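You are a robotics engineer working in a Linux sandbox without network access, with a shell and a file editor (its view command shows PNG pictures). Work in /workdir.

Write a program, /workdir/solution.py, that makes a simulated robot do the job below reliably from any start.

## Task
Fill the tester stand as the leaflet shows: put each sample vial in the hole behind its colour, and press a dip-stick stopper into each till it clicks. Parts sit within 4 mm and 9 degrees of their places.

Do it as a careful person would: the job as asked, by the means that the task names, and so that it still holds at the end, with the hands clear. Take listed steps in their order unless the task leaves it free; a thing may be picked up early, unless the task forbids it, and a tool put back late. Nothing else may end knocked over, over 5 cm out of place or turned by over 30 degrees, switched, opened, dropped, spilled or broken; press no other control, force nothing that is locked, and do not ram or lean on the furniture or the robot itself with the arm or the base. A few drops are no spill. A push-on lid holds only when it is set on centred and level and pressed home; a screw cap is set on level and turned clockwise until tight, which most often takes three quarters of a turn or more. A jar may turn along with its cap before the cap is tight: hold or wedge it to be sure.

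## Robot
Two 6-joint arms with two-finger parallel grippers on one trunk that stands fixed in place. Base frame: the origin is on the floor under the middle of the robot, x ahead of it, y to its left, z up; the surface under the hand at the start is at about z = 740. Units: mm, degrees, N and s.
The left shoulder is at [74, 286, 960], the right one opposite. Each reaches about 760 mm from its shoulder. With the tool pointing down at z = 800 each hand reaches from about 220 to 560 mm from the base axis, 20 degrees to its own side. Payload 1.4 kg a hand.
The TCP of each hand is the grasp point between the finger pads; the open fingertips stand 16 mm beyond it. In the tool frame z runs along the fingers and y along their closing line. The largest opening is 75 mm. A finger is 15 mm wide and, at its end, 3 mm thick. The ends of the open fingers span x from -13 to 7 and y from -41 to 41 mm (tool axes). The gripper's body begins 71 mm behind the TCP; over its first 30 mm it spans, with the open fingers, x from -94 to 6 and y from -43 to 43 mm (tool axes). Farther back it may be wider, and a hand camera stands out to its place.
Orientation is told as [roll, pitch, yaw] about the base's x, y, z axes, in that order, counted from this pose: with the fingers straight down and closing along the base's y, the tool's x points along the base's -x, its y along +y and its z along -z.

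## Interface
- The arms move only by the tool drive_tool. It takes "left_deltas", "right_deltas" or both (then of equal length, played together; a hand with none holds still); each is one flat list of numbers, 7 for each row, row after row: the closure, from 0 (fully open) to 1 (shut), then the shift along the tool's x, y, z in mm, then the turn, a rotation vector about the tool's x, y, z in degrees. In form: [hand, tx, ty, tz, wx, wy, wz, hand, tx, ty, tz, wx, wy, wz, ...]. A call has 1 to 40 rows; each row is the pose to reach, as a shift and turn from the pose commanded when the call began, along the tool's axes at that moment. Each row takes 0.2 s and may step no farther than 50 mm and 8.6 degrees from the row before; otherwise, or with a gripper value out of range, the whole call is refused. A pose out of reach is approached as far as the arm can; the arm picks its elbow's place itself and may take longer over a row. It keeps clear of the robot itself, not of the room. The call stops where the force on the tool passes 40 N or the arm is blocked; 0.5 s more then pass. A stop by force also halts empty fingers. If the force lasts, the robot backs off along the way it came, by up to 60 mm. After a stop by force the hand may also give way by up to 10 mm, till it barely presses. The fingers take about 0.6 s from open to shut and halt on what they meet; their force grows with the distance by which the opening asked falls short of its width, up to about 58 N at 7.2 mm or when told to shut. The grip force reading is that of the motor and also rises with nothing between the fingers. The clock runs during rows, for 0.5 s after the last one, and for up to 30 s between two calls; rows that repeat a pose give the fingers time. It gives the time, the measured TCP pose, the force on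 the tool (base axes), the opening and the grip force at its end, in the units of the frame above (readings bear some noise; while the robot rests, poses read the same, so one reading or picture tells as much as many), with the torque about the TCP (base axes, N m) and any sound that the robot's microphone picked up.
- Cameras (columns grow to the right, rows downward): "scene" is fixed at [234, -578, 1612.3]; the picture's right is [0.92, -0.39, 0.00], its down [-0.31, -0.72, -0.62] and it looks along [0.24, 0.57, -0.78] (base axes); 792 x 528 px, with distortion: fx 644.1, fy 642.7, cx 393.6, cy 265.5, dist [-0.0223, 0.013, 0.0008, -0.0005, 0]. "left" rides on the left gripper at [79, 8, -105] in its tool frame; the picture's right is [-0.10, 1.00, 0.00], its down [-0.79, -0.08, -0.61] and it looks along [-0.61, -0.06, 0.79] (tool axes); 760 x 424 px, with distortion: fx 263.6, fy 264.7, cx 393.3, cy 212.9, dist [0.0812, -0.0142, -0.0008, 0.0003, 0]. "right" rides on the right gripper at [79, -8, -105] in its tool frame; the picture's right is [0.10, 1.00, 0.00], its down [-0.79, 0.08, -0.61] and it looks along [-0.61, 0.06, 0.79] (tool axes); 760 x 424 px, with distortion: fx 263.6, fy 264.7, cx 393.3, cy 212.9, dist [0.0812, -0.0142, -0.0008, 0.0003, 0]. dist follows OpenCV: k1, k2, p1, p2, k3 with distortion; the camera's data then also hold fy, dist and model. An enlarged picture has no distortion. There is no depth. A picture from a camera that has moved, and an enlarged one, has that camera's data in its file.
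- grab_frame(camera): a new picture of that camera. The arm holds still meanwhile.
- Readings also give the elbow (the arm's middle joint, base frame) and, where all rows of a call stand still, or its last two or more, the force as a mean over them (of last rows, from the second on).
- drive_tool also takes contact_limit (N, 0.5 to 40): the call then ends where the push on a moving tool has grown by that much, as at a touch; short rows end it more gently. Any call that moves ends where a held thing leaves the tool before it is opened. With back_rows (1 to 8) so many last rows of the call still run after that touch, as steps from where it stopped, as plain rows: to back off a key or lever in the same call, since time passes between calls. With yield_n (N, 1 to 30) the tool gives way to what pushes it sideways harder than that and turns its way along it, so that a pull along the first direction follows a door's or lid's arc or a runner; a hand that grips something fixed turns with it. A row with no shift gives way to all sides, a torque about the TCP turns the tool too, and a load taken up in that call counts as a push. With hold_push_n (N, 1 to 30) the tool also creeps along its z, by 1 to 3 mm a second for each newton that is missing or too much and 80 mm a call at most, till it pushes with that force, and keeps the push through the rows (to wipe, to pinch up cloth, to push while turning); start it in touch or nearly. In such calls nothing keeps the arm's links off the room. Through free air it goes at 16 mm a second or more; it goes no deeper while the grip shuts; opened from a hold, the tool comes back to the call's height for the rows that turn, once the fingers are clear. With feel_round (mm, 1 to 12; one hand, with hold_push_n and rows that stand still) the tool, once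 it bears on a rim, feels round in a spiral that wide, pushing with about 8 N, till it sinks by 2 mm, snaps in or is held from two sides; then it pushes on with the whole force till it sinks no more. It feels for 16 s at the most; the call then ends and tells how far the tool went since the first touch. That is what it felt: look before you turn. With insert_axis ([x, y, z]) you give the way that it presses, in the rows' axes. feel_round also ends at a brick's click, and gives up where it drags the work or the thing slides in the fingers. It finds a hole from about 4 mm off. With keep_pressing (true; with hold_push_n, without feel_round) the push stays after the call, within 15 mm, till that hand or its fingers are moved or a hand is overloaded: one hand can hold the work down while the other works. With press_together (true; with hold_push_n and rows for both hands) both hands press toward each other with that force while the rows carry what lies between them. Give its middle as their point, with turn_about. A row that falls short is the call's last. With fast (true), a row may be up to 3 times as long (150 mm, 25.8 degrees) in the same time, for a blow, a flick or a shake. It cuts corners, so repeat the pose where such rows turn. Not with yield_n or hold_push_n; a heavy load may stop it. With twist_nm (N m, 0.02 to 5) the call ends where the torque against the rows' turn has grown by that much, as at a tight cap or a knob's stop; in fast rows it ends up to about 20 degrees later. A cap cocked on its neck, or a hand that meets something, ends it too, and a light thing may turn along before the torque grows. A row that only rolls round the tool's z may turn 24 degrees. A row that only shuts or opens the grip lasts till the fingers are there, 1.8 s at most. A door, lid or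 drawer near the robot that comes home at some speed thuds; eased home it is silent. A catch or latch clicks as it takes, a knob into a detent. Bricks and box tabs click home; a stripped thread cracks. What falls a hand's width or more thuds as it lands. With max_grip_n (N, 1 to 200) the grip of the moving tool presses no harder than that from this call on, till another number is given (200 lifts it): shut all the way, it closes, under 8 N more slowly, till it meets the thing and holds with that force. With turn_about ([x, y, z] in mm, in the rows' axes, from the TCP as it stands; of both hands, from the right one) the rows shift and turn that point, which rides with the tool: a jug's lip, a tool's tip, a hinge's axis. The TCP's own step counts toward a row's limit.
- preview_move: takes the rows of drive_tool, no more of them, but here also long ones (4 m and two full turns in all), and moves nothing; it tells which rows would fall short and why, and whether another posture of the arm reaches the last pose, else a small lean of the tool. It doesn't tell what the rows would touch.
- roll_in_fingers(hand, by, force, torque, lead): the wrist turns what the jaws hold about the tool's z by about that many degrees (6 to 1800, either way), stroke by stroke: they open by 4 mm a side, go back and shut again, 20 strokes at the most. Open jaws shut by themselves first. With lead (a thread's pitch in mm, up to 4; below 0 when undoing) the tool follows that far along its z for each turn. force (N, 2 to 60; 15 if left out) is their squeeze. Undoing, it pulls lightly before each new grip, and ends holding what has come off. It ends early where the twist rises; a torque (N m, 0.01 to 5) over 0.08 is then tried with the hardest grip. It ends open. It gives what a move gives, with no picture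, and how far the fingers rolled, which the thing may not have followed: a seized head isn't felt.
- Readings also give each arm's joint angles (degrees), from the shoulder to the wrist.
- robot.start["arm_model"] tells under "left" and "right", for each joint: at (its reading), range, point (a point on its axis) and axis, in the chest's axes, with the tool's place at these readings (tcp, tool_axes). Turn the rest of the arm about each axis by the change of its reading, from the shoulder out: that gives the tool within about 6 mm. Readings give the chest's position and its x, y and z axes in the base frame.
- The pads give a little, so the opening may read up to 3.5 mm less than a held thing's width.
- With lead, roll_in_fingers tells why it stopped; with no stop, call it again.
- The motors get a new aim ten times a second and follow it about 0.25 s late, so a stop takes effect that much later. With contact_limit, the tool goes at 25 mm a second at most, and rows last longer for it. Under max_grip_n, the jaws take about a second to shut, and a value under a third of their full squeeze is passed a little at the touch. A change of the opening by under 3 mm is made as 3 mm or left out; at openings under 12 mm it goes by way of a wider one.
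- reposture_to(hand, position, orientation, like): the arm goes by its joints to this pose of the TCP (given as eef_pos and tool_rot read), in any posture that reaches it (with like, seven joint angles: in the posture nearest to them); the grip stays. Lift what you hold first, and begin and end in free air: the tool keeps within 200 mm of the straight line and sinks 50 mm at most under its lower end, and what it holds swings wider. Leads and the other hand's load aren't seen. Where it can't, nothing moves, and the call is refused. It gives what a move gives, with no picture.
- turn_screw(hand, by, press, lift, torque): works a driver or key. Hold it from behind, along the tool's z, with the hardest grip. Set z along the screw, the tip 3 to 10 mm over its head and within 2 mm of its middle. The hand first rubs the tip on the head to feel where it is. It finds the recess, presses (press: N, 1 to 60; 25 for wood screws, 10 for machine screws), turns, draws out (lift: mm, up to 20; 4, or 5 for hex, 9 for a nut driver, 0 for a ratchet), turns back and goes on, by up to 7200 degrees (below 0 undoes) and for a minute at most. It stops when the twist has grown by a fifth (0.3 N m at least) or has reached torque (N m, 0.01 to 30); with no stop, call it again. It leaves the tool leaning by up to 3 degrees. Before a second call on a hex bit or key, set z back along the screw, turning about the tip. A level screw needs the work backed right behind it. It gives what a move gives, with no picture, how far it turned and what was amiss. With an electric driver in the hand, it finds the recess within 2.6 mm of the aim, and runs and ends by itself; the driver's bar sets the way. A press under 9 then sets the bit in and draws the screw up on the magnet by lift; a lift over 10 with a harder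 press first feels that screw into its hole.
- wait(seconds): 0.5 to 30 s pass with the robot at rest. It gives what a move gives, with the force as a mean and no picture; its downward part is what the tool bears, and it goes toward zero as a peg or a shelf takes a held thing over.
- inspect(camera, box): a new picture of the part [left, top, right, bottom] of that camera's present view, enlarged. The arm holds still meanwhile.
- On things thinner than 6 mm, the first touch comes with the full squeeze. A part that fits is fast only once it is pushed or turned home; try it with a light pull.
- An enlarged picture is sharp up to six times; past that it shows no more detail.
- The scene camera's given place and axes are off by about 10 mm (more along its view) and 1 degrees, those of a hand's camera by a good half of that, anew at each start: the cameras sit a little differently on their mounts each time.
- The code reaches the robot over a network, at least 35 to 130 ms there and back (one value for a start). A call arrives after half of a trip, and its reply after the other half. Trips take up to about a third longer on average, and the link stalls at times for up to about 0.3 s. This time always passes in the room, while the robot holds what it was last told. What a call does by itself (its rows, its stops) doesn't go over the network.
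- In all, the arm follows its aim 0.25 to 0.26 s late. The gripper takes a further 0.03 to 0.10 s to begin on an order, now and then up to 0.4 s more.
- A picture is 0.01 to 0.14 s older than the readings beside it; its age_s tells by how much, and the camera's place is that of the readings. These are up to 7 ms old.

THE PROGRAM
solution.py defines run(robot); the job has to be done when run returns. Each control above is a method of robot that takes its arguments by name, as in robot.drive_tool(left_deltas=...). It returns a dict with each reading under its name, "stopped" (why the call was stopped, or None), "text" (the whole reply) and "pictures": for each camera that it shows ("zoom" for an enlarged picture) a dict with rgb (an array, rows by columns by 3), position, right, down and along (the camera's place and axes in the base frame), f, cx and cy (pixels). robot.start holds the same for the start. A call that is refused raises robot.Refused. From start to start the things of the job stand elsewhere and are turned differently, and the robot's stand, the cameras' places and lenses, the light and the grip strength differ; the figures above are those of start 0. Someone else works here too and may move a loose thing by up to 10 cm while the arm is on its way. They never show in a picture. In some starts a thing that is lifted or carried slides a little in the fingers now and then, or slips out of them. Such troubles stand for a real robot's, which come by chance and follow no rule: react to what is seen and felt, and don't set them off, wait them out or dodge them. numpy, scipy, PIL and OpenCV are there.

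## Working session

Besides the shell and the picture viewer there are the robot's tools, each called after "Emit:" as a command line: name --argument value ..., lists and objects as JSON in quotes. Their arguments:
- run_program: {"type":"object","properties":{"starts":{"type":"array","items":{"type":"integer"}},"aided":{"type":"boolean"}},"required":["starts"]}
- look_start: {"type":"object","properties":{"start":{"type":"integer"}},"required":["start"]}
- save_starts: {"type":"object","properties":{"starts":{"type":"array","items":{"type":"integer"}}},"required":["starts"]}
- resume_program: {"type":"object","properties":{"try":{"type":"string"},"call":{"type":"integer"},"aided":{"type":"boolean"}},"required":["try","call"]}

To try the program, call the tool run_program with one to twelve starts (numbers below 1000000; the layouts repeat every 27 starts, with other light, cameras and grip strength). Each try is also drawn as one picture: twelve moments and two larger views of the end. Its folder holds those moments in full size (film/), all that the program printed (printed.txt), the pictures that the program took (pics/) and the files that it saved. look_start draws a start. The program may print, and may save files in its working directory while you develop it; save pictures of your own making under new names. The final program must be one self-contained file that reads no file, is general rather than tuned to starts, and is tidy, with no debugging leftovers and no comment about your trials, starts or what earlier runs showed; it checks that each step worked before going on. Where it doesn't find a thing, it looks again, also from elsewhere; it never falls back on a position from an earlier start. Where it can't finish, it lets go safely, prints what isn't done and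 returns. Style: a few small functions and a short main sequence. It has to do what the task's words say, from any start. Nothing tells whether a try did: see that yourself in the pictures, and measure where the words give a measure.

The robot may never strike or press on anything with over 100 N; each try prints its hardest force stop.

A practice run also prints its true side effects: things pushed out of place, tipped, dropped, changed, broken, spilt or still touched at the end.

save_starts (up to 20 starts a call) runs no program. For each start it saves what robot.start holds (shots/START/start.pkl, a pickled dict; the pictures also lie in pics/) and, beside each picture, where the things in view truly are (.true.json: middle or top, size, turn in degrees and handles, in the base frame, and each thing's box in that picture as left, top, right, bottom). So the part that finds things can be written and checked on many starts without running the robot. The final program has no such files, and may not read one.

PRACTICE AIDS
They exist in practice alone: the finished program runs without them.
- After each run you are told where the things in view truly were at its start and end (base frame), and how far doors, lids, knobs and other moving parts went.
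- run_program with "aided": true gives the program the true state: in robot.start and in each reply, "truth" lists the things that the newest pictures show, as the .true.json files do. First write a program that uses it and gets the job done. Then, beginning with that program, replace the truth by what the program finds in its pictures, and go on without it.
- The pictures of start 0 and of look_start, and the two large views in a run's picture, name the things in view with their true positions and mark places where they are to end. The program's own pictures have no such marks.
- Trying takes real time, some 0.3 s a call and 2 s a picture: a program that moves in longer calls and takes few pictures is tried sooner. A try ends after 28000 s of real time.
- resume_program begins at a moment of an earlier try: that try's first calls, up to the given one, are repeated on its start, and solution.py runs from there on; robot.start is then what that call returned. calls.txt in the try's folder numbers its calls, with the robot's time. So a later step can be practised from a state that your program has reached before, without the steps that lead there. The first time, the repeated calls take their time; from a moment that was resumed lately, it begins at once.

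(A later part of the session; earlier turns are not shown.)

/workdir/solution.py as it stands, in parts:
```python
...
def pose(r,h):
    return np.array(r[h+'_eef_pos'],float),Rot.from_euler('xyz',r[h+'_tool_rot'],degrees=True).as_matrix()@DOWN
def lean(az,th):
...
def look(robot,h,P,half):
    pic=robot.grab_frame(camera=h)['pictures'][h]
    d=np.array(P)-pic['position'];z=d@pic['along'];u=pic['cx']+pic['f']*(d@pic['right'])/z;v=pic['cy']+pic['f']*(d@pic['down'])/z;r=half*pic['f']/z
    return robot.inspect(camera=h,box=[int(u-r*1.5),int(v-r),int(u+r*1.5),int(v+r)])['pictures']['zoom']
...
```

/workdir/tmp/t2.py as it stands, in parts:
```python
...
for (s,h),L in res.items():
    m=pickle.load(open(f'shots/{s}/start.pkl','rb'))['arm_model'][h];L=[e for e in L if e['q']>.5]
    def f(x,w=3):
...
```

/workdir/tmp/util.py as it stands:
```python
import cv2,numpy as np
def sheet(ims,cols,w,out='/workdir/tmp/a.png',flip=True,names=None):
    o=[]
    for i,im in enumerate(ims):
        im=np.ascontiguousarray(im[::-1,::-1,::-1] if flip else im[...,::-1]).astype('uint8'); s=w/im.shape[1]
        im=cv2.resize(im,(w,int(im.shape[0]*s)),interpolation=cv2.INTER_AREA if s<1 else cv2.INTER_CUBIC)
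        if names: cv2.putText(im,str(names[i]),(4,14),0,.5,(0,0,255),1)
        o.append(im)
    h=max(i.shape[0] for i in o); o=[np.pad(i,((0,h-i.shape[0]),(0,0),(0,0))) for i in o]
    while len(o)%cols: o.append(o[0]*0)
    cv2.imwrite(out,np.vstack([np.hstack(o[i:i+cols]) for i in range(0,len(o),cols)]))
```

View /workdir/tmp/a.png

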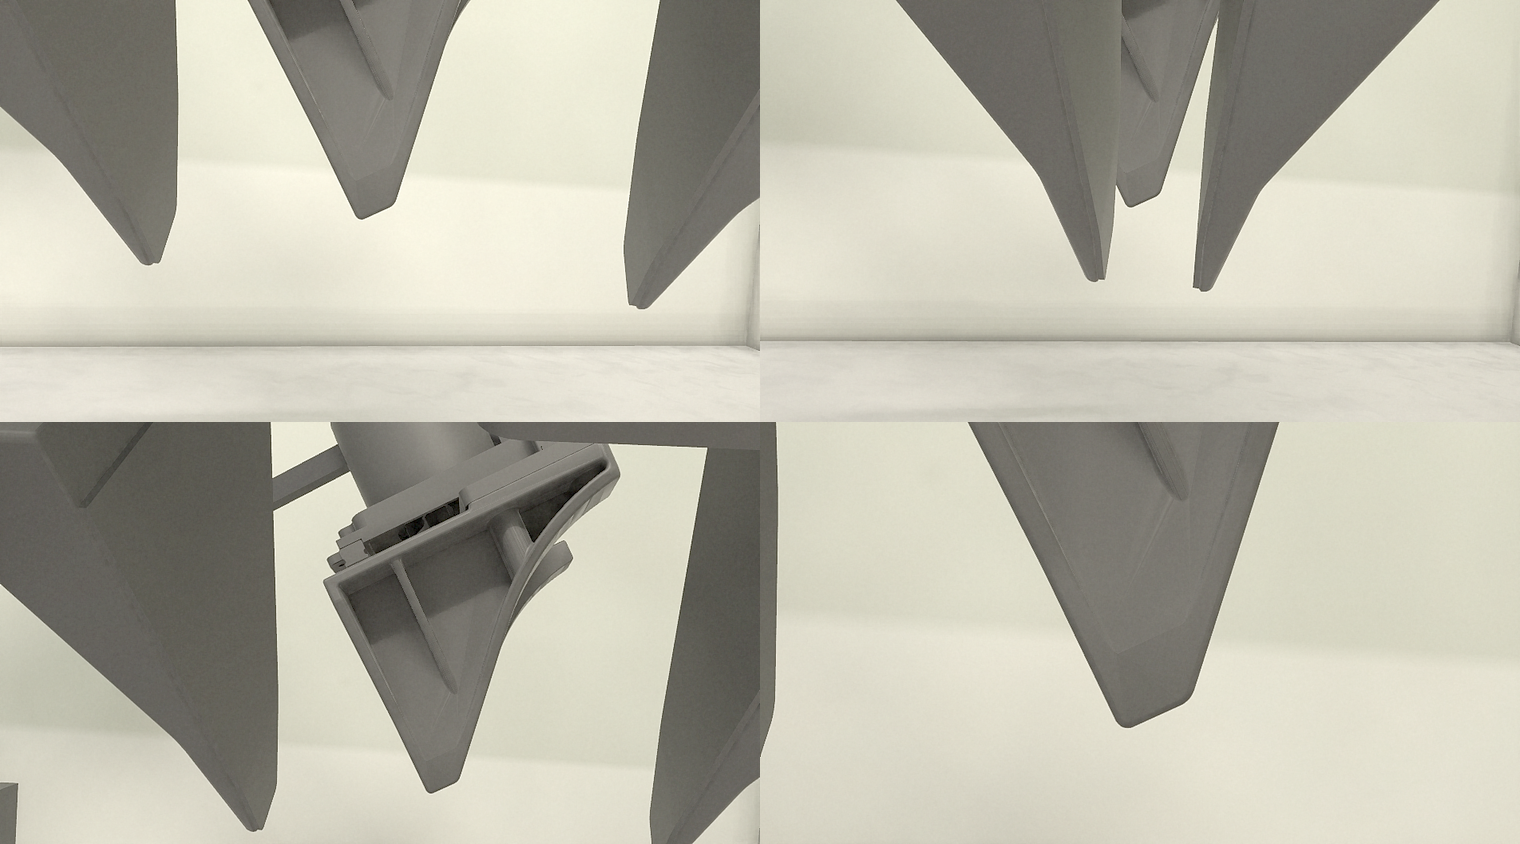

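```bash
cd /workdir; cat > src/a_base.py <<'E'
"""Fill the tester stand: each vial behind its colour, then a stopper pressed into each.

Poses are 4 x 4 matrices in mm. The hand cameras measure the stand, the blocks and the
held part against their known shapes, and every move is made relative to that.
"""
import cv2
import numpy as np
from numpy.linalg import inv, norm
from scipy.ndimage import gaussian_filter1d
from scipy.spatial.transform import Rotation

TABLE = 740.0
COLOURS = ("pink", "green", "yellow", "purple", "orange", "blue")
PAINT = {
    "pink": (220, 112, 155), "green": (45, 145, 78), "yellow": (228, 200, 45),
    "purple": (128, 72, 165), "orange": (240, 125, 42), "blue": (48, 110, 195),
    "wood": (175, 135, 85), "marble": (135, 162, 140), "grey": (170, 170, 170),
    "white": (225, 225, 225), "dark": (12, 12, 12),
}
# hue, spread of the hue, least and most saturation
SHADES = {
    "pink": (336, 16, 0.3, 1), "green": (140, 22, 0.42, 1), "yellow": (51, 9, 0.55, 1),
    "purple": (276, 20, 0.3, 1), "orange": (23, 9, 0.66, 1), "blue": (214, 16, 0.42, 1),
    "wood": (33, 11, 0.3, 0.72), "marble": (135, 40, 0.08, 0.38),
}
RADIUS = 7.0                      # of a vial and of a stopper's head
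VIAL_LENGTH = 46.0
BAND = (21.0, 38.5)               # a vial's coloured band, above its foot
HEAD = 11.0                       # height of a stopper's head
STEM = 38.0                       # plug and dip stick below the head
TIP = np.array([6.3, 0.0, 15.7])  # lowest corner of the leaning fingers, tool frame
DOWN = np.diag([-1.0, 1.0, -1.0])
AXES = np.eye(3)
UP = AXES[2]


class Trouble(Exception):
    """A step did not work."""


# ---------------------------------------------------------------- geometry

def frame(place=(0, 0, 0), axes=AXES):
    pose = np.eye(4)
    pose[:3, :3], pose[:3, 3] = axes, place
    return pose


def turn(degrees):
    return cv2.Rodrigues(np.radians(np.asarray(degrees, float)))[0]


def turn_of(axes):
    return Rotation.from_matrix(axes).as_rotvec(degrees=True)


def turn_about(point, degrees):
    axes = turn(degrees)
    return frame(point - axes @ point, axes)


def apply(pose, points):
    return np.asarray(points, float) @ pose[:3, :3].T + pose[:3, 3]


def raised(pose, height):
    return frame(UP * height) @ pose


def heading(vector):
    return np.degrees(np.arctan2(vector[1], vector[0]))


def righting(pose):
    """The turn that sets a pose's z axis upright."""
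    axis = np.cross(pose[:3, 2], UP)
    return axis / (norm(axis) + 1e-9) * np.degrees(np.arccos(np.clip(pose[2, 2], -1, 1)))


def leaning(azimuth, lean):
    return turn(UP * azimuth) @ turn([0, -lean, 0]) @ DOWN


E
cat > src/b_vision.py <<'E'
# ---------------------------------------------------------------- pictures

def camera_pose(picture):
    axes = np.c_[picture["right"], picture["down"], picture["along"]]
    return frame(picture["position"], Rotation.from_matrix(axes).as_matrix())


def colour_cast(picture):
    """The tint that the camera gives to the grey table."""
    pixels = picture["rgb"][20:150, 150:600].reshape(-1, 3) + 1.0
    low, high = pixels.min(1), pixels.max(1)
    pixels = pixels[(low > 50) & (high < 250) & (low > 0.7 * high)]
    return np.median(pixels / pixels.mean(1, keepdims=True), 0) if len(pixels) else np.ones(3)


def sample(image, pixels):
    pixels = np.asarray(pixels, np.float32)
    if pixels.ndim == 2:
        return sample(image, pixels[None])[0]
    return cv2.remap(image, pixels, None, cv2.INTER_LINEAR)


class View:
    """A picture, the camera's pose, and which pixels the fingers leave free."""

    def __init__(self, picture, cast, camera, hand, opening):
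        self.rgb = (picture["rgb"] / cast).astype(np.float32)
        self.camera, self.hand = camera, hand
        self.focus = np.array([picture["f"], picture.get("fy", picture["f"])])
        self.centre = np.array([picture["cx"], picture["cy"]])
        self.distortion = picture.get("dist", np.zeros(5))
        self.free = np.zeros(self.rgb.shape[:2], np.float32)
        self.free[4:-4, 4:-4] = 1
        finger = np.array([[8, -1, 17], [-6, -1, 17], [8, 4, 17], [8, 30, -71], [-90, -1, -71]])
        for side in (-1, 1):
            corners = self.project(apply(hand, (finger + [0, opening / 2, 0]) * [1, side, 1]))
            cv2.fillConvexPoly(self.free, cv2.convexHull(corners.astype(np.int32)), 0)
        self.masks = {}
        self.hsv = cv2.split(cv2.cvtColor(cv2.GaussianBlur(self.rgb, (0, 0), 0.8), cv2.COLOR_RGB2HSV))

    def project(self, points):
        local = apply(inv(self.camera), points)
        x, y = np.moveaxis(local[..., :2] / np.maximum(local[..., 2:], 1), -1, 0)
        k1, k2, p1, p2 = self.distortion[:4]
        r2 = np.minimum(x * x + y * y, 4)
        gain = 1 + k1 * r2 + k2 * r2 * r2
        bent = [x * gain + 2 * p1 * x * y + p2 * (r2 + 2 * x * x),
                y * gain + p1 * (r2 + 2 * y * y) + 2 * p2 * x * y]
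        return np.stack(bent, -1) * self.focus + self.centre

    def eye(self, pose):
        """The camera's place in a thing's own frame."""
        return apply(inv(pose), self.camera[:3, 3])

    def mask(self, shade):
        if shade not in self.masks:
            hue, saturation, value = self.hsv
            bright = np.percentile(value[::4, ::4], 80)
            if shade == "dark":
                mask = value < 0.25 * bright
            elif shade == "white":
                mask = (saturation < 0.22) & (value > 0.5 * bright)
            elif shade == "band":
                mask = np.max([self.mask(colour) for colour in COLOURS], 0)
            else:
                middle, spread, least, most = SHADES[shade]
                mask = ((abs((hue - middle + 180) % 360 - 180) < spread) & (saturation > least)
                        & (saturation <= most) & (value > 0.15 * bright))
            self.masks[shade] = mask * self.free
        return self.masks[shade]


# ---------------------------------------------------------------- edges and their fit
# An edge point is a row of: place, tangent, outward direction, expected change of tint.

def tint(rgb):
    rgb = np.asarray(rgb, float) + 6
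    total = rgb.sum(-1, keepdims=True)
    return np.concatenate([rgb / total, np.log(total)], -1)


def contrast(inner, outer):
    step = tint(PAINT[inner]) - tint(PAINT[outer])
    step *= [0, 0, 0, 1] if "dark" in (inner, outer) else [1, 1, 1, 0]
    return step / (step @ step)


def line(start, end, outward, change, spacing=3.0):
    way = np.subtract(end, start, dtype=float)
    length = norm(way)
    steps = np.linspace(0.6 * spacing, length - 0.6 * spacing, max(2, int(length / spacing)))
    return [np.concatenate([start + way * s / length, way / length, outward, change]) for s in steps]


def arc(centre, radius, towards, rise, change, count=10):
    """The part of a level circle on the side given; rise 0 points outward, +-1 up or down."""
    edges = []
    for angle in np.radians(heading(towards) + np.linspace(-65, 65, count)):
        out = np.array([np.cos(angle), np.sin(angle), 0])
        edges.append(np.concatenate([centre + radius * out, [-out[1], out[0], 0],
                                     UP * rise if rise else out, change]))
    return edges


def flanks(foot, radius, height, eye, change):
    """Both sides of an upright cylinder's outline."""
    sight = (eye - foot)[:2]
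    edges = []
    for side in (-1, 1):
        angle = np.radians(heading(sight)) + side * np.arccos(min(1, radius / norm(sight)))
        out = np.array([np.cos(angle), np.sin(angle), 0])
        edges += line(foot + radius * out, foot + radius * out + UP * height, out, change, 1.3)
    return edges


def box_outline(size, eye, change):
    half = np.array(size) / 2
    sight = eye - UP * half[2]
    edges = []
    for k, i, j in ((0, 1, 2), (1, 2, 0), (2, 0, 1)):
        for a, b in ((-1, -1), (-1, 1), (1, -1), (1, 1)):
            if (a * sight[i] > half[i]) != (b * sight[j] > half[j]):
                out = a * AXES[i] + b * AXES[j]
                middle = UP * half[2] + out * half
                edges += line(middle - half * AXES[k], middle + half * AXES[k], out, change)
    return edges


def band_edges(foot, eye, colour):
    low, high = foot + UP * BAND[0], foot + UP * BAND[1]
    change = contrast(colour, "grey")
    return (flanks(low, RADIUS + 0.15, BAND[1] - BAND[0], eye, change)
            + arc(low, RADIUS + 0.15, eye - foot, -1, change) + arc(high, RADIUS + 0.15, eye - foot, 1, change))


def head_edges(foot, eye):
    change = contrast("white", "wood")
    return (flanks(foot, RADIUS, HEAD, eye, change) + arc(foot, RADIUS, eye - foot, -1, change)
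            + arc(foot + UP * HEAD, RADIUS, foot - eye, 1, change))


def unhidden(edges, eye, posts):
    """The edge points that none of the upright parts, given by their tops, hides."""
    edges = np.array(edges)
    sight = eye - edges[:, :3]
    flat = (sight[:, :2] ** 2).sum(1)
    keep = np.ones(len(edges), bool)
    for top in posts:
        away = top[:2] - edges[:, :2]
        share = (away * sight[:, :2]).sum(1) / flat
        miss = norm(away - share[:, None] * sight[:, :2], axis=1)
        entry = share - np.sqrt(np.maximum((RADIUS + 1) ** 2 - miss ** 2, 0) / flat)
        keep &= ~((miss < RADIUS + 1) & (entry > 0) & (edges[:, 2] + entry * sight[:, 2] < top[2] + 1))
    return edges[keep]


def find_edges(view, pose, edges, span):
    """For each edge point: its place, its normal in the picture and the way to the real edge."""
    points = apply(pose, edges[:, :3])
    pixels = view.project(points)
    along, outward = (view.project(points + 0.1 * edges[:, k:k + 3] @ pose[:3, :3].T) - pixels for k in (3, 6))
    along /= norm(along, axis=1, keepdims=True) + 1e-9
    normal = along[:, ::-1] * [1, -1]
    normal *= np.sign((outward * normal).sum(1))[:, None]
    steps = np.arange(-int(2 * span) - 10, int(2 * span) + 11) / 2
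    across = pixels[:, None] + normal[:, None] * steps[:, None]
    profile = np.mean([sample(view.rgb, across + k * along[:, None]) for k in range(-2, 3)], 0)
    rows = np.arange(len(edges))

    def fall(values):
        return -8 * gaussian_filter1d(values.sum(2), 2, axis=1, order=1, mode="nearest")

    # The tint, which shading leaves alone, picks the edge; the plain colours then place it.
    drop = fall(tint(profile) * edges[:, None, 9:])
    peak = (drop >= np.roll(drop, 1, 1)) & (drop > np.roll(drop, -1, 1)) & (drop > 0.22)
    peak &= (abs(steps) <= span) & (sample(view.free, across) > 0.5)
    best = np.where(peak, np.minimum(drop, 1) * np.exp(-0.5 * (steps / span) ** 2), -abs(steps)).argmax(1)
    found = peak[rows, best]
    drop = fall(profile * (profile[rows, best - 5] - profile[rows, best + 5])[:, None])
    best = np.where(abs(steps - steps[best, None]) <= 1.5, drop, -np.inf).argmax(1)
    a, b, c = (drop[rows, best + k] for k in (-1, 0, 1))
    offset = steps[best] + np.clip(0.25 * (a - c) / np.minimum(a - 2 * b + c, -1e-9), -0.5, 0.5)
    return points, normal, offset, found


def fit(view, pose, model, leeway, spans=(6, 6, 3, 3, 1.5, 1), axes=AXES):
    """Move a pose till the model's edges lie on the picture's; also gives the share that do.

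    leeway: how far it may plausibly shift along (mm) and turn about (degrees) the axes.
    """
    prior, moved = np.diag(1 / np.square(np.array(leeway, float))), np.zeros(6)
    edges = np.array(model(view.eye(pose)))
    for span in spans:
        scale = view.focus[0] / np.median(norm(edges[:, :3] - view.eye(pose), axis=1))
        span = max(span * scale, 2.5)
        points, normal, offset, found = find_edges(view, pose, edges, span)
        if found.sum() < 10:
            return pose, 0.0
        pixels, pivot = view.project(points), points[found].mean(0)
        ways = list(axes.T) + [np.radians(np.cross(axis, points - pivot)) for axis in axes.T]
        slope = np.stack([100 * ((view.project(points + way / 100) - pixels) * normal).sum(1) for way in ways], 1)
        step = np.zeros(6)
        for noise in np.maximum(span * np.array([1, 0.7, 0.5, 0.35, 0.25, 0.25]), 0.6):
            weight = found / (1 + ((offset - slope @ step) / noise) ** 2) ** 2 / min(noise, 2) ** 2
            weight *= min(1, 40 / found.sum())
            step = np.linalg.solve(slope.T @ (slope * weight[:, None]) + prior,
                                   slope.T @ (weight * offset) - prior @ moved)
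        moved += step
        pose = frame(axes @ step[:3]) @ turn_about(pivot, axes @ step[3:]) @ pose
    close = found & (abs(offset - slope @ step) < max(1.2, 0.6 * scale))
    return pose, close.sum() / max((sample(view.free, pixels) > 0.5).sum(), 0.25 * len(edges))


def search(view, marks, middle, reach, count=3, cell=3.0):
    """The poses on the table where most marks (x, y, z, shade, weight) meet their shade."""
    pad, size = int(130 / cell), 2 * int(reach / cell) + 1
    ticks = (np.arange(size + 2 * pad) - pad - size // 2) * cell
    grid = np.dstack([*np.meshgrid(ticks, ticks, indexing="ij"), np.zeros((len(ticks),) * 2)]) + middle
    pixels = {z: view.project(grid + UP * z) for z in {mark[2] for mark in marks}}
    maps = {(z, shade): cv2.GaussianBlur(sample(view.mask(shade), pixels[z]), (0, 0), 0.8)
            for z, shade in {mark[2:4] for mark in marks}}
    turns = [turn(UP * yaw) for yaw in range(0, 360, 5)]
    scores = np.zeros((len(turns), size, size), np.float32)
    for score, axes in zip(scores, turns):
        cells = np.round(np.array([mark[:2] for mark in marks]) @ axes[:2, :2].T / cell).astype(int) + pad
        for (i, j), mark in zip(cells, marks):
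            score += mark[4] * maps[mark[2:4]][i:i + size, j:j + size]
    best, poses = scores.max(0), []
    for _ in range(count):
        i, j = np.unravel_index(best.argmax(), best.shape)
        poses.append(frame(grid[i + pad, j + pad], turns[scores[:, i, j].argmax()]))
        best[max(0, i - 6):i + 7, max(0, j - 6):j + 7] = -np.inf
    return poses


# ---------------------------------------------------------------- the things on the table

class Stand:
    name, size = "tester stand", (216, 64, 26)
    seats = [np.array([34 * (i - 2.5), 10.0, 6.0]) for i in range(6)]

    def __init__(self):
        self.pose = None
        self.filled = set()

    def marks(self):
        marks = []
        for i, (x, y, _) in enumerate(self.seats):
            marks += [(x - 7, -18, 26, COLOURS[i], 1), (x + 7, -18, 26, COLOURS[i], 1),
                      (x + 17, y, 26, "marble", 0.3), (x, 26, 26, "marble", 0.3),
                      (x, y, 34, COLOURS[i], 1) if i in self.filled else (x, y, 26, "dark", 1)]
        return marks

    def edges(self, eye):
        edges = box_outline(self.size, eye, contrast("marble", "grey"))
        for i, seat in enumerate(self.seats):
            label, change = np.array([seat[0], -18, 26]), contrast(COLOURS[i], "marble")
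            for out, along in ((9 * AXES[1], 14.5 * AXES[0]), (14.5 * AXES[0], 9 * AXES[1])):
                for side in (out, -out):
                    edges += line(label + side - along, label + side + along, side, change)
            if i in self.filled:
                edges += band_edges(seat, eye, COLOURS[i])[::2]
            else:
                edges += arc(np.append(seat[:2], 23.8), 7.6, seat - eye, 0, contrast("dark", "marble"))
        return unhidden(edges, eye, [self.seats[i] + UP * VIAL_LENGTH for i in self.filled])


class Block:
    """A wooden block with six seats for vials or for stoppers."""

    def __init__(self, name, height, seat_height, shade, shade_height, part_height):
        self.name, self.size, self.pose = name, (110, 72, height), None
        self.seats = [np.array([38.0 * i, 19.0 * j, seat_height]) for j in (-1, 1) for i in (-1, 0, 1)]
        self.parts = dict.fromkeys(range(6), shade)
        self.shade_height, self.part_height = shade_height, part_height

    def marks(self):
        top = self.size[2]
        marks = [(*self.seats[i][:2], self.shade_height, shade, 2) for i, shade in self.parts.items()]
        marks += [(x, y, z, "wood", 0.5) for x in (-50, -19, 19, 50) for y in (-31, 0, 31) for z in (3, top)]
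        ring = [(x, y) for x in (-50, 0, 50) for y in (-44, 44)] + [(x, y) for x in (-63, 63) for y in (-25, 25)]
        return marks + [(x, y, z, "wood", -0.5) for x, y in ring for z in (3, top)]

    def edges(self, eye):
        edges = box_outline(self.size, eye, contrast("wood", "grey"))
        for i, shade in self.parts.items():
            if shade == "white":
                edges += head_edges(self.seats[i], eye)
            elif shade in COLOURS:
                edges += band_edges(self.seats[i], eye, shade)
        return unhidden(edges, eye, [self.seats[i] + UP * self.part_height for i in self.parts])


E
cat > src/c_arm.py <<'E'
# ---------------------------------------------------------------- an arm

class Arm:
    """Moves one hand and looks through its camera, with the readings' errors taken out."""

    def __init__(self, robot, side):
        self.robot, self.side, self.reply = robot, side, robot.start
        self.shoulder = np.add(robot.start["arm_model"][side]["point"][0], robot.start["chest position"])
        self.shoulder[2] = robot.start["chest position"][2]
        self.read = self.read_pose()
        self.aim = self.read.copy()
        self.closure = 0.0
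        picture = robot.start["pictures"][side]
        self.cast = colour_cast(picture)
        self.mount = inv(self.read) @ camera_pose(picture)
        self.lens = self.mount.copy()     # the camera, as measured against the fingertips
        self.slant = np.eye(4)            # the true hand in the frame of the one that is read

    def reading(self, name):
        return np.array(self.reply[f"{self.side}_{name}"], float)

    def read_pose(self):
        axes = Rotation.from_euler("xyz", self.reading("tool_rot"), degrees=True).as_matrix()
        return frame(self.reading("eef_pos"), axes @ DOWN)

    @property
    def pose(self):
        return self.read @ self.slant

    def over(self, point, lean, swing=0.0):
        """The hand's pose with the fingertips at a point, leaning away from the shoulder."""
        axes = leaning(heading(point - self.shoulder) + swing, lean)
        return frame(point - axes @ TIP, axes)

    def drive(self, poses, **options):
        rows = []
        for pose in poses:
            step = inv(self.aim) @ pose
            rows += [self.closure, *step[:3, 3], *turn_of(step[:3, :3])]
        self.reply = self.robot.drive_tool(**{f"{self.side}_deltas": [float(x) for x in rows]}, **options)
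        self.read = self.read_pose()
        self.aim = self.read.copy() if self.reply["stopped"] else poses[-1]

    def move(self, goal, pace=28.0, **options):
        """Go straight to a pose, easing in and out; pace is the mean step of a row in mm."""
        start, goal = self.aim, goal @ inv(self.slant)
        shift, twist = goal[:3, 3] - start[:3, 3], turn_of(goal[:3, :3] @ start[:3, :3].T)
        count = min(39, 1 + int(max(norm(shift) / pace, norm(twist) / 5, np.sqrt(norm(shift)) / 2)))
        shares = [s * s * (3 - 2 * s) for s in np.arange(1, count + 1) / count] + [1]
        self.drive([frame(start[:3, 3] + s * shift, turn(s * twist) @ start[:3, :3]) for s in shares], **options)

    def settle(self, goal, sideways=0.7, upward=1.2, pace=28.0):
        """Go to a pose, then make up for what the soft joints fall short by."""
        self.move(goal, pace)
        for _ in range(5):
            miss = goal[:3, 3] - self.pose[:3, 3]
            if (norm(miss[:2]) < sideways and abs(miss[2]) < upward) or norm(miss) > 12:
                break
            self.move(frame(0.7 * miss) @ self.aim @ self.slant)

    def grip(self, opening, **options):
        self.closure = 1 - opening / 75
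        self.drive([self.aim] * 3, **options)

    def look(self, point=None, zoom=1.0):
        """A view of the hand's camera: all of it, or enlarged round a point."""
        if point is None:
            picture = self.robot.grab_frame(camera=self.side)["pictures"][self.side]
        else:
            whole = self.robot.start["pictures"][self.side]
            size = np.array(whole["rgb"].shape[1::-1])
            local = apply(inv(self.pose @ self.lens), point)
            pixel = local[:2] / max(local[2], 1) * whole["f"] + [whole["cx"], whole["cy"]]
            corner = np.clip(pixel - size / zoom / 2, 0, size - size / zoom)
            box = [int(x) for x in (*corner, *(corner + size / zoom))]
            picture = self.robot.inspect(camera=self.side, box=box)["pictures"]["zoom"]
        self.read = camera_pose(picture) @ inv(self.mount)
        return View(picture, self.cast, self.pose @ self.lens, self.pose, self.reading("width"))

    def measure_lens(self):
        """Find the camera's true place from the two open fingertips; tells if they were seen."""
        view = self.look(apply(self.pose, TIP), 2.6)
        sight = TIP - self.lens[:3, 3]
        onward = np.cross(AXES[1], sight) / norm(sight[::2])
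        ys, steps = np.arange(-65, 65, 0.1), np.arange(-35, 25, 0.1)
        plane = TIP + ys[None, :, None] * AXES[1] + steps[:, None, None] * onward
        grey = sample(view.hsv[2], view.project(apply(view.hand, plane)))
        dark = (grey < np.mean(np.percentile(grey[grey > 0], [5, 70]))) & (grey > 0)
        labels = cv2.connectedComponents(cv2.morphologyEx(np.uint8(dark), cv2.MORPH_OPEN, np.ones((9, 9))))[1]
        tips = []
        for half in (ys < 0, ys > 0):
            rows, columns = np.nonzero(labels == 1 + np.bincount(labels[:120, half].ravel(), minlength=2)[1:].argmax())
            if not len(rows) or not 15 < np.ptp(columns[rows > rows.max() - 15]) < 60:
                return False
            tips.append((ys[columns[rows > rows.max() - 8]].mean(), steps[rows.max()]))
        (y, step), (gap, skew) = np.mean(tips, 0), np.subtract(tips[1], tips[0])
        if abs(skew) > 3 or not 60 < gap < 100:
            return False
        self.lens[:3, 3] = TIP - (sight + y * AXES[1] + step * onward) * (self.reading("width") + 3.2) / gap
        return True

    def level(self, pose, gain=1.0):
        """Learn the hand's slant from a thing that stands level; gives its corrected pose."""
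        change = turn_about(self.pose[:3, 3], gain * righting(pose))
        self.slant = inv(self.read) @ change @ self.pose
        return change @ pose


E
cat > src/dbg.py <<'E'

# ---- development logging
import pickle as _pk
np.set_printoptions(precision=1, suppress=True, linewidth=200)
_LOG = []
_N = [0]
_T = [None]
def note(*a):
    with open('log.txt', 'a') as f: print(f'[{_N[0]}]', *a, file=f)
class _Spy:
    def __init__(s, r): s._r = r; s.start = r.start; s.Refused = r.Refused
    def __getattr__(s, k):
        def f(**kw):
            _N[0] += 1
            r = getattr(s._r, k)(**kw)
            if r.get('truth'): _T[0] = r['truth']
            _LOG.append((_N[0], k, kw, {a: b for a, b in r.items() if a != 'pictures'}))
            extra = {a: b for a, b in r.items() if k == 'drive_tool' and b and not a.startswith(('left', 'right', 'chest')) and a not in ('text', 'clock', 'truth', 'pictures')}
            if extra: note('   !!', extra)
            return r
        return f
_vi = View.__init__
_VIEWS = {}
def _vinit(self, picture, cast, camera, hand, opening):
    _vi(self, picture, cast, camera, hand, opening)
    self.n = _N[0]
    _VIEWS[_N[0]] = ({k: v for k, v in picture.items() if k != 'rgb'}, cast, camera, hand, opening)
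View.__init__ = _vinit
_run = run
def run(robot):
    try: _run(_Spy(robot))
    finally: _pk.dump((_LOG, _VIEWS), open('log.pkl', 'wb'))
def truth(key, near=None):
    T = [t for t in (_T[0] or []) if key in t['name']]
    if near is not None: T = sorted(T, key=lambda t: norm(np.array(t['centre']) - near))[:1]
    return [(t['centre'], t['tilt']) for t in T]
E
cat > tmp/e1.py <<'E'
def locate(arm, thing, view, tilt=0.7, reach=130):
    mid = thing.pose[:3,3] if thing.pose is not None else thing.guess
    c = search(view, thing.marks(), mid, reach) + ([thing.pose] if thing.pose is not None else [])
    fits=[fit(view, p, thing.edges, (30,30,15,tilt,tilt,10)) for p in c]
    pose,q = max(fits,key=lambda a:a[1])
    note(thing.name,[round(f[1],2) for f in fits],pose[:3,3],righting(pose),round(heading(pose[:3,0]),1))
    pose=arm.level(pose)
    thing.pose=pose
    return pose
def survey(arm, stand, block):
    s=1 if arm.side=='left' else -1
    arm.move(arm.over(np.array([380,s*250,950.]),45))
    note('lens',arm.lens[:3,3],arm.measure_lens(),arm.lens[:3,3].copy())
    arm.grip(32);
    arm.grip(75);note(arm.measure_lens(),arm.lens[:3,3].copy())
    arm.move(arm.over(np.array([350,s*170,940.]),20))
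    v=arm.look()
    stand.pose=None
    locate(arm,stand,v,4,300)
    locate(arm,stand,arm.look(stand.pose[:3,3],2.5),4)
    locate(arm,block,arm.look(),.5,250)
    locate(arm,block,arm.look(block.pose[:3,3]+[0,0,25],3),.7)
def park(arm):
    arm.move(arm.over(arm.shoulder+[230,arm.shoulder[1]*.25,-10],5))
def near(arm): return arm.look(apply(arm.pose,TIP)-UP*35,1.8)
def run(robot):
    L,R=Arm(robot,'left'),Arm(robot,'right')
    stand=Stand();V=Block('vial block',16,5,'band',33,46);S=Block('stopper block',46,46,'white',53,11)
    stand.guess=np.array([530,0,740.]);V.guess=np.array([500,200,740.]);S.guess=np.array([500,-180,740.])
    park(L);park(R)
    survey(L,stand,V)
    lean=33
    seat=lambda:apply(V.pose,V.seats[i])
    i=int(np.argmin([norm(apply(V.pose,s)-L.shoulder) for s in V.seats]))
    L.closure=1-32/75
    L.move(L.over(seat()+UP*90,lean))
    for z in (60,52):
        v=near(L);locate(L,V,v)
        for k in V.parts:
            px=v.project(apply(v.hand@inv(L.pose)@V.pose,[V.seats[k]+[0,0,h] for h in (22,25,28)]))
            V.parts[k]=max(COLOURS,key=lambda c:sample(v.mask(c),px).sum())
        L.settle(L.over(seat()+UP*z,lean))
    note(V.parts);col=V.parts[i]
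    locate(L,V,near(L))
    fwd=lambda arm,p:2*turn(UP*heading(p-arm.shoulder))[:,0]
    L.settle(L.over(seat()+UP*34-fwd(L,seat()),lean))
    locate(L,V,near(L))
    held=inv(L.pose)@frame(seat(),turn(UP*heading(seat()-L.shoulder)))
    note('held guess',held[:3,3])
    L.grip(0,max_grip_n=25);note('grip',L.reading('width'),L.reading('grip_force'),L.reading('force'))
    def see_vial():
        nonlocal held
        v=L.look(apply(L.pose@held,[0,0,25]),4)
        p,q=fit(v,v.hand@held,lambda e:band_edges(np.zeros(3),e,col),(4,2,4,1,6,1),(3,3,1.5,1,.5),v.hand[:3,:3])
        held=inv(v.hand)@p;note('held',round(q,2),held[:3,3],'tilt',righting(p),apply(p,[0,0,23]),truth(col+' sample'))
    see_vial()
    L.move(raised(L.pose,65),10);del V.parts[i];see_vial()
    h=COLOURS.index(col)
    def goal(arm,z):
        p=apply(stand.pose,stand.seats[h]+UP*z)
        return frame(p,turn(UP*heading(p-arm.shoulder)))@inv(held)
    L.move(goal(L,65))
    for z in (35,24,24):
        locate(L,stand,near(L));L.settle(goal(L,z));see_vial()
    locate(L,stand,near(L));note('miss',goal(L,24)[:3,3]-L.pose[:3,3])
    for z in range(6):
        L.move(raised(L.aim@L.slant,-4));note('in',L.pose[:3,3]-goal(L,0)[:3,3],L.reading('force'))
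    see_vial()
    L.grip(28);L.move(raised(L.pose,40),10);stand.filled.add(h);locate(L,stand,near(L));note(truth(col+' sample'))
    L.move(raised(L.pose,60));park(L)
    survey(R,stand,S)
    seat=lambda:apply(S.pose,S.seats[0])
    R.closure=1-32/75
    R.move(R.over(seat()+UP*55,lean))
    for z in (25,16):
        locate(R,S,near(R));R.settle(R.over(seat()+UP*z-fwd(R,seat()),lean))
    locate(R,S,near(R));R.settle(R.over(seat()+UP*1.5-fwd(R,seat()),lean));locate(R,S,near(R))
    held=inv(R.pose)@frame(seat(),turn(UP*heading(seat()-R.shoulder)));note('held',held[:3,3]);held[1,3]=0
    R.grip(0,max_grip_n=25);note('grip',R.reading('width'),R.reading('grip_force'),R.reading('force'))
    def see(): R.look(apply(R.pose@held,[0,0,-12]),3.5);c=apply(R.pose@held,[0,0,-13.5]);note('stopper',c,truth('dip',c),R.reading('width'))
    see()
    for z in range(5): R.move(raised(R.aim@R.slant,14),6);note(R.reading('force'))
    see();del S.parts[0]
    R.move(goal(R,46+65))
    for z in (46+48,46+41,46+25,46+12):
        locate(R,stand,near(R));R.settle(goal(R,z));see()
    for z in range(6):
        R.move(raised(R.aim@R.slant,-2));note('in',R.pose[:3,3]-goal(R,46)[:3,3],R.reading('force'))
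    see();R.grip(28);see()
    R.move(raised(R.pose,25),10);R.grip(0)
    top=lambda z:R.over(apply(stand.pose,stand.seats[h]+UP*z),lean)
    locate(R,stand,near(R));R.settle(top(70));locate(R,stand,near(R));R.settle(top(68))
    for z in range(14):
        R.move(raised(R.aim@R.slant,-3));note('press',R.pose[:3,3]-top(57)[:3,3],R.reading('force'))
        if R.reading('force')[2]>28 or 'click' in R.reply['text']:break
    see();R.move(top(80));see();near(R)
E
cat src/a_base.py src/b_vision.py src/c_arm.py tmp/e1.py src/dbg.py > solution.py
```

```text
(no output)
```

Emit:
run_program --starts '[22]' --aided true

```text
start 22: the program ran to its end; ended at 144 s after 149 calls; force stops 0; side effects: none; picture: runs/007_start22/film.png
truly, at the start (base frame, mm): marble tester stand middle [432.0, -15.0, 753.0], turned -124.0 degrees; pink sample vial middle [572.0, 232.0, 768.0], turned -94.0 degrees; green sample vial middle [532.0, 196.0, 768.0], turned -94.0 degrees; yellow sample vial middle [575.0, 270.0, 768.0], turned -94.0 degrees; purple sample vial middle [537.0, 272.0, 768.0], turned -94.0 degrees; orange sample vial middle [570.0, 194.0, 768.0], turned -94.0 degrees; blue sample vial middle [534.0, 234.0, 768.0], turned -94.0 degrees; dip-stick stopper middle [431.0, -205.0, 772.0], turned -81.0 degrees; dip-stick stopper middle [437.0, -242.0, 772.0], turned -81.0 degrees; dip-stick stopper middle [443.0, -280.0, 772.0], turned -81.0 degrees; dip-stick stopper middle [468.0, -199.0, 772.0], turned -81.0 degrees; dip-stick stopper middle [474.0, -236.0, 772.0], turned -81.0 degrees; dip-stick stopper middle [480.0, -274.0, 772.0], turned -81.0 degrees; yellow roll-on bottle middle [445.0, -460.0, 773.0], turned -90.0 degrees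; purple roll-on bottle middle [445.0, -404.0, 773.0], turned -90.0 degrees; blue roll-on bottle middle [445.0, -348.0, 773.0], turned -90.0 degrees
truly, at the end (base frame, mm): marble tester stand middle [431.0, -15.0, 753.0], turned -124.0 degrees; pink sample vial middle [570.0, 231.0, 768.0], turned -95.0 degrees; green sample vial middle [529.0, 197.0, 768.0], turned -95.0 degrees; yellow sample vial middle [574.0, 269.0, 768.0], turned -95.0 degrees; purple sample vial middle [536.0, 273.0, 768.0], turned -95.0 degrees; orange sample vial middle [412.0, -62.0, 771.0], turned -134.0 degrees; blue sample vial middle [532.0, 235.0, 768.0], turned -95.0 degrees; dip-stick stopper middle [431.0, -205.0, 772.0], turned -81.0 degrees; dip-stick stopper middle [436.0, -242.0, 772.0], turned -81.0 degrees; dip-stick stopper middle [442.0, -280.0, 772.0], turned -81.0 degrees; dip-stick stopper middle [468.0, -199.0, 772.0], turned -81.0 degrees; dip-stick stopper middle [474.0, -236.0, 772.0], turned -81.0 degrees; dip-stick stopper middle [412.0, -62.0, 782.0], turned -39.0 degrees; stopper block middle [455.0, -239.0, 763.0], turned -81.0 degrees; blue roll-on bottle middle [445.0, -348.0, 773.0], turned -90.0 degrees; red roll-on bottle middle [505.0, -348.0, 773.0], turned -90.0 degrees
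```

```bash
cd /workdir; d=$(ls -d runs/* | tail -1); sed 's/np.float64//g' $d/log.txt
```

```text
[4] lens [  84.7    8.4 -110.1] True [  84.7    8.4 -110.1]
[7] True [  84.7    8.4 -110.1]
[9] tester stand [(0.87), (0.36), (0.3)] [427.5 -28.7 750.7] [ 2.1 -0.2  0. ] -123.2
[10] tester stand [(0.96), (0.22), (0.36), (0.96)] [429.3 -22.  743.2] [ 0.5 -0.3  0. ] -123.8
[11] vial block [(1.0), (0.26), (0.45)] [553.2 227.1 740.2] [ 0. -0.  0.] 86.2
[12] vial block [(1.0), (0.32), (0.32), (1.0)] [553.7 227.4 740.7] [ 0.3 -0.1  0. ] -94.0
[14] vial block [(1.0), (0.67), (0.56), (0.44)] [556.2 235.6 741.3] [-0.6  0.3  0. ] 86.3
[17] vial block [(0.96), (0.15), (0.06), (0.96)] [554.7 231.  741.8] [ 0.   0.5 -0. ] 86.2
[20] {0: 'orange', 1: 'pink', 2: 'yellow', 3: 'green', 4: 'blue', 5: 'purple'}
[21] vial block [(0.96), (0.22), (0.24), (0.95)] [553.9 231.1 742. ] [-0.  0.  0.] 86.2
[28] vial block [(0.95), (0.42), (0.21), (0.96)] [554.3 231.3 742. ] [ 0.  0. -0.] 86.3
[28] held guess [20.3  0.8 45.1]
[29] grip 13.0 24.0 [ 0.9 -0.1  0.6]
[30] held 0.69 [21.1  0.5 45.3] tilt [ 0.5  3.5 -0. ] [570.  192.2 771.2] [([570.0, 193.0, 768.0], 1)]
[32] held 1.0 [21.   0.3 45.5] tilt [ 0.6  2.7 -0. ] [567.3 192.9 829.4] [([567.0, 194.0, 826.0], 1)]
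[34] tester stand [(1.0), (0.38), (0.2), (1.0)] [427.5 -21.3 744.3] [ 0.1 -0.6  0. ] -123.6
[39] held 1.0 [21.   0.4 45.5] tilt [-0.1  0.3  0. ] [408.7 -68.9 808.7] [([412.0, -63.0, 803.0], 4)]
[40] tester stand [(1.0), (0.37), (0.19), (1.0)] [428.1 -21.5 744.9] [ 0.  -0.3  0. ] -123.7
[47] held 1.0 [21.   0.3 45.5] tilt [ 0.3  0.4 -0. ] [409.  -70.3 799. ] [([412.0, -65.0, 793.0], 3)]
[48] tester stand [(0.97), (0.35), (0.12), (0.97)] [428.9 -20.8 744.9] [ 0.  0. -0.] -123.6
[55] held 1.0 [21.   0.3 45.5] tilt [ 0.1  0.1 -0. ] [409.1 -68.6 799.9] [([411.0, -64.0, 794.0], 4)]
[56] tester stand [(0.97), (0.35), (0.39), (0.97)] [429.7 -19.9 745.1] [-0.  0.  0.] -123.4
[56] miss [ 0.9  0.6 -1.7]
[57] in [ 0.5 -2.  23.6] [-0.6 -0.2  1.8]
[58] in [ 0.9 -1.7 19.9] [-2.   0.9  1.4]
[59] in [ 1.  -1.5 17. ] [1.1 0.  1.4]
[60] in [ 0.  -1.2 11.9] [-0.6 -0.5  1.2]
[61] in [ 0.2 -1.6  8. ] [-0.1 -0.8  1.7]
[62] in [ 0.  -1.4  3.1] [0.  0.1 0.4]
[63] held 1.0 [21.   0.2 45.6] tilt [ 0.  0. -0.] [409.8 -69.  777.3] [([412.0, -64.0, 772.0], 4)]
[66] tester stand [(0.93), (0.27), (0.14), (0.93)] [429.3 -20.3 745.4] [-0.  -0.1  0. ] -123.6
[66] [([411.0, -63.0, 771.0], 0)]
[70] lens [  72.  -11. -103.] True [  72.  -11. -103.]
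[73] True [  72.   -11.1 -103.1]
[75] tester stand [(0.9), (0.17), (0.49)] [426.6 -11.  736.3] [-2.  -2.1  0. ] -126.8
[76] tester stand [(0.97), (0.11), (0.42), (0.98)] [433.4 -19.  734.9] [-0.8 -1.6  0. ] -126.8
[77] stopper block [(0.91), (0.53), (0.36)] [ 451.9 -247.9  734.8] [-0. -0.  0.] -84.2
[78] stopper block [(0.96), (0.57), (0.52), (0.97)] [ 452.  -247.6  735.3] [-0.   0.1  0. ] -84.1
[80] stopper block [(0.88), (0.28), (0.06), (0.88)] [ 455.  -241.9  733.6] [-0.3 -0.2  0. ] -84.4
[83] stopper block [(0.87), (0.54), (0.28), (0.87)] [ 454.8 -240.5  734.1] [-0.  -0.1  0. ] 95.8
[86] stopper block [(0.83), (0.45), 0.0, (0.84)] [ 459.8 -239.8  734. ] [ 0.2 -0.1  0. ] 95.6
[89] stopper block [(0.66), (0.45), (0.11), (0.82)] [ 459.6 -238.1  734.3] [ 0. -0.  0.] 95.8
[89] held [ 5.7  0.7 18.3]
[90] grip 12.8 21.6 [ 0.3 -0.4  0. ]
[91] stopper [ 484.8 -274.8  767.3] [([481.0, -274.0, 773.0], 1)] 12.8
[92] [ 1.1  0.6 -1.9]
[93] [-1.5  0.3 -1. ]
[94] [-0.2 -0.1 -1. ]
[95] [ 1.   1.1 -3.2]
[96] [-0.2 -0.3 -1.6]
[97] stopper [ 482.3 -275.   831.4] [([478.0, -274.0, 836.0], 1)] 12.8
[99] tester stand [(0.97), (0.1), (0.34), (0.29)] [433.9 -16.6 735.2] [-0.5 -0.1  0. ] -126.9
[102] stopper [412.  -64.3 821.7] [([411.0, -63.0, 826.0], 1)] 12.8
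[103] tester stand [(0.93), (0.12), (0.27), (0.93)] [433.8 -18.1 735.1] [-0.2 -0.1  0. ] -126.9
[106] stopper [411.5 -65.6 815.2] [([409.0, -63.0, 820.0], 1)] 12.8
[107] tester stand [(0.93), (0.1), (0.09), (0.92)] [435.2 -19.9 735.1] [-0.1 -0.1  0. ] -127.1
[110] stopper [412.2 -67.3 798.9] [([410.0, -65.0, 804.0], 1)] 12.8
[111] tester stand [(0.91), (0.15), (0.27), (0.91)] [435.3 -19.9 734.9] [-0. -0.  0.] -127.1
[114] stopper [412.7 -66.6 786.1] [([410.0, -64.0, 791.0], 1)] 12.8
[115] in [-0.3  0.1 10.8] [-0.4  0.2  1.2]
[116] in [0.5 0.4 8.7] [0.9 0.8 2.7]
[117] in [0.7 0.7 7.1] [0.1 0.9 0.9]
[118] in [0.7 0.6 4.9] [0.5 0.  0.5]
[119] in [1.4 0.9 3.7] [ 0.1 -0.8  1. ]
[120] in [2.4 1.6 4. ] [0.3 0.8 1.4]
[121] stopper [414.8 -65.4 777.1] [([413.0, -63.0, 782.0], 1)] 12.8
[123] stopper [414.8 -65.2 776.1] [([411.0, -63.0, 782.0], 0)] 27.7
[126] tester stand [(0.93), (0.12), (0.13), (0.93)] [434.8 -19.1 735.2] [-0. -0.  0.] -127.0
[129] tester stand [(0.93), (0.12), (0.08), (0.93)] [434.4 -19.  735.1] [ 0. -0.  0.] -127.0
[132] press [0.5 0.4 9.3] [-0.2 -0.6  0.6]
[133] press [0.2 0.4 5.9] [-0.5 -0.7  1.5]
[134] press [1.7 1.5 4.8] [ 0.8 -0.2  0.9]
[135] press [3.9 2.5 4.7] [-0.5 -0.1  1.4]
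[136] press [6.4 3.8 4.3] [ 0.  -0.4  1.6]
[137] press [7.9 5.6 3.4] [-0.5 -0.5  3.4]
[138] press [10.7  6.9  2.1] [-0.1 -0.7  1.7]
[139] press [ 6.7  4.7 -6.8] [ 0.5 -0.5  1.3]
[140] press [ 7.4  5.1 -9.1] [0.2 0.6 1.4]
[141] press [  8.5   5.5 -11.2] [-0.1 -0.4  2.5]
[142] press [  9.6   6.4 -13.1] [-0.5 -0.7  1.1]
[143] press [ 10.5   7.1 -14.5] [0.8 0.6 1.9]
[144] press [ 10.9   8.2 -16.9] [-1.9 -1.8  3.6]
[145] press [ 14.6   8.1 -17.6] [-1.8 -1.8  5.3]
[146] stopper [429.3 -55.4 765.5] [([410.0, -65.0, 782.0], 4)] 0.0
[148] stopper [412.  -65.9 800.8] [([412.0, -62.0, 782.0], 0)] 0.0
```

```bash
cd /workdir; cat > tmp/pics.py <<'E'
import sys,glob,pickle,os;sys.path.insert(0,'/workdir/tmp')
from util import *
def files(d):
    log,views=pickle.load(open(d+'/log.pkl','rb'))
    fs=sorted([f for f in glob.glob(d+'/pics/*.png') if not os.path.basename(f).startswith('000')],key=lambda f:int(os.path.basename(f).split('_')[0]))
    ns=[n for n,k,kw,r in log if k in('inspect','grab_frame')]
    return dict(zip(ns,fs)),log,views
if __name__=='__main__':
    d=sorted(glob.glob(f'/workdir/runs/*{sys.argv[1]}'))[-1];F,log,views=files(d)
    ns=[min(F,key=lambda n:abs(n-int(a))) for a in sys.argv[4:]]
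    sheet([cv2.imread(F[n])[...,::-1] for n in ns],int(sys.argv[2]),int(sys.argv[3]),names=ns)
E
python3 tmp/pics.py 007_start22 3 500 32 55 89 97 106 114 123 129 148; ls runs/007_start22/pics | tail -3; tail -2 runs/007_start22/calls.txt
```

```text
171_zoom.png
172_zoom.json
172_zoom.png
148 144.4 s inspect
149 144.4 s inspect
```

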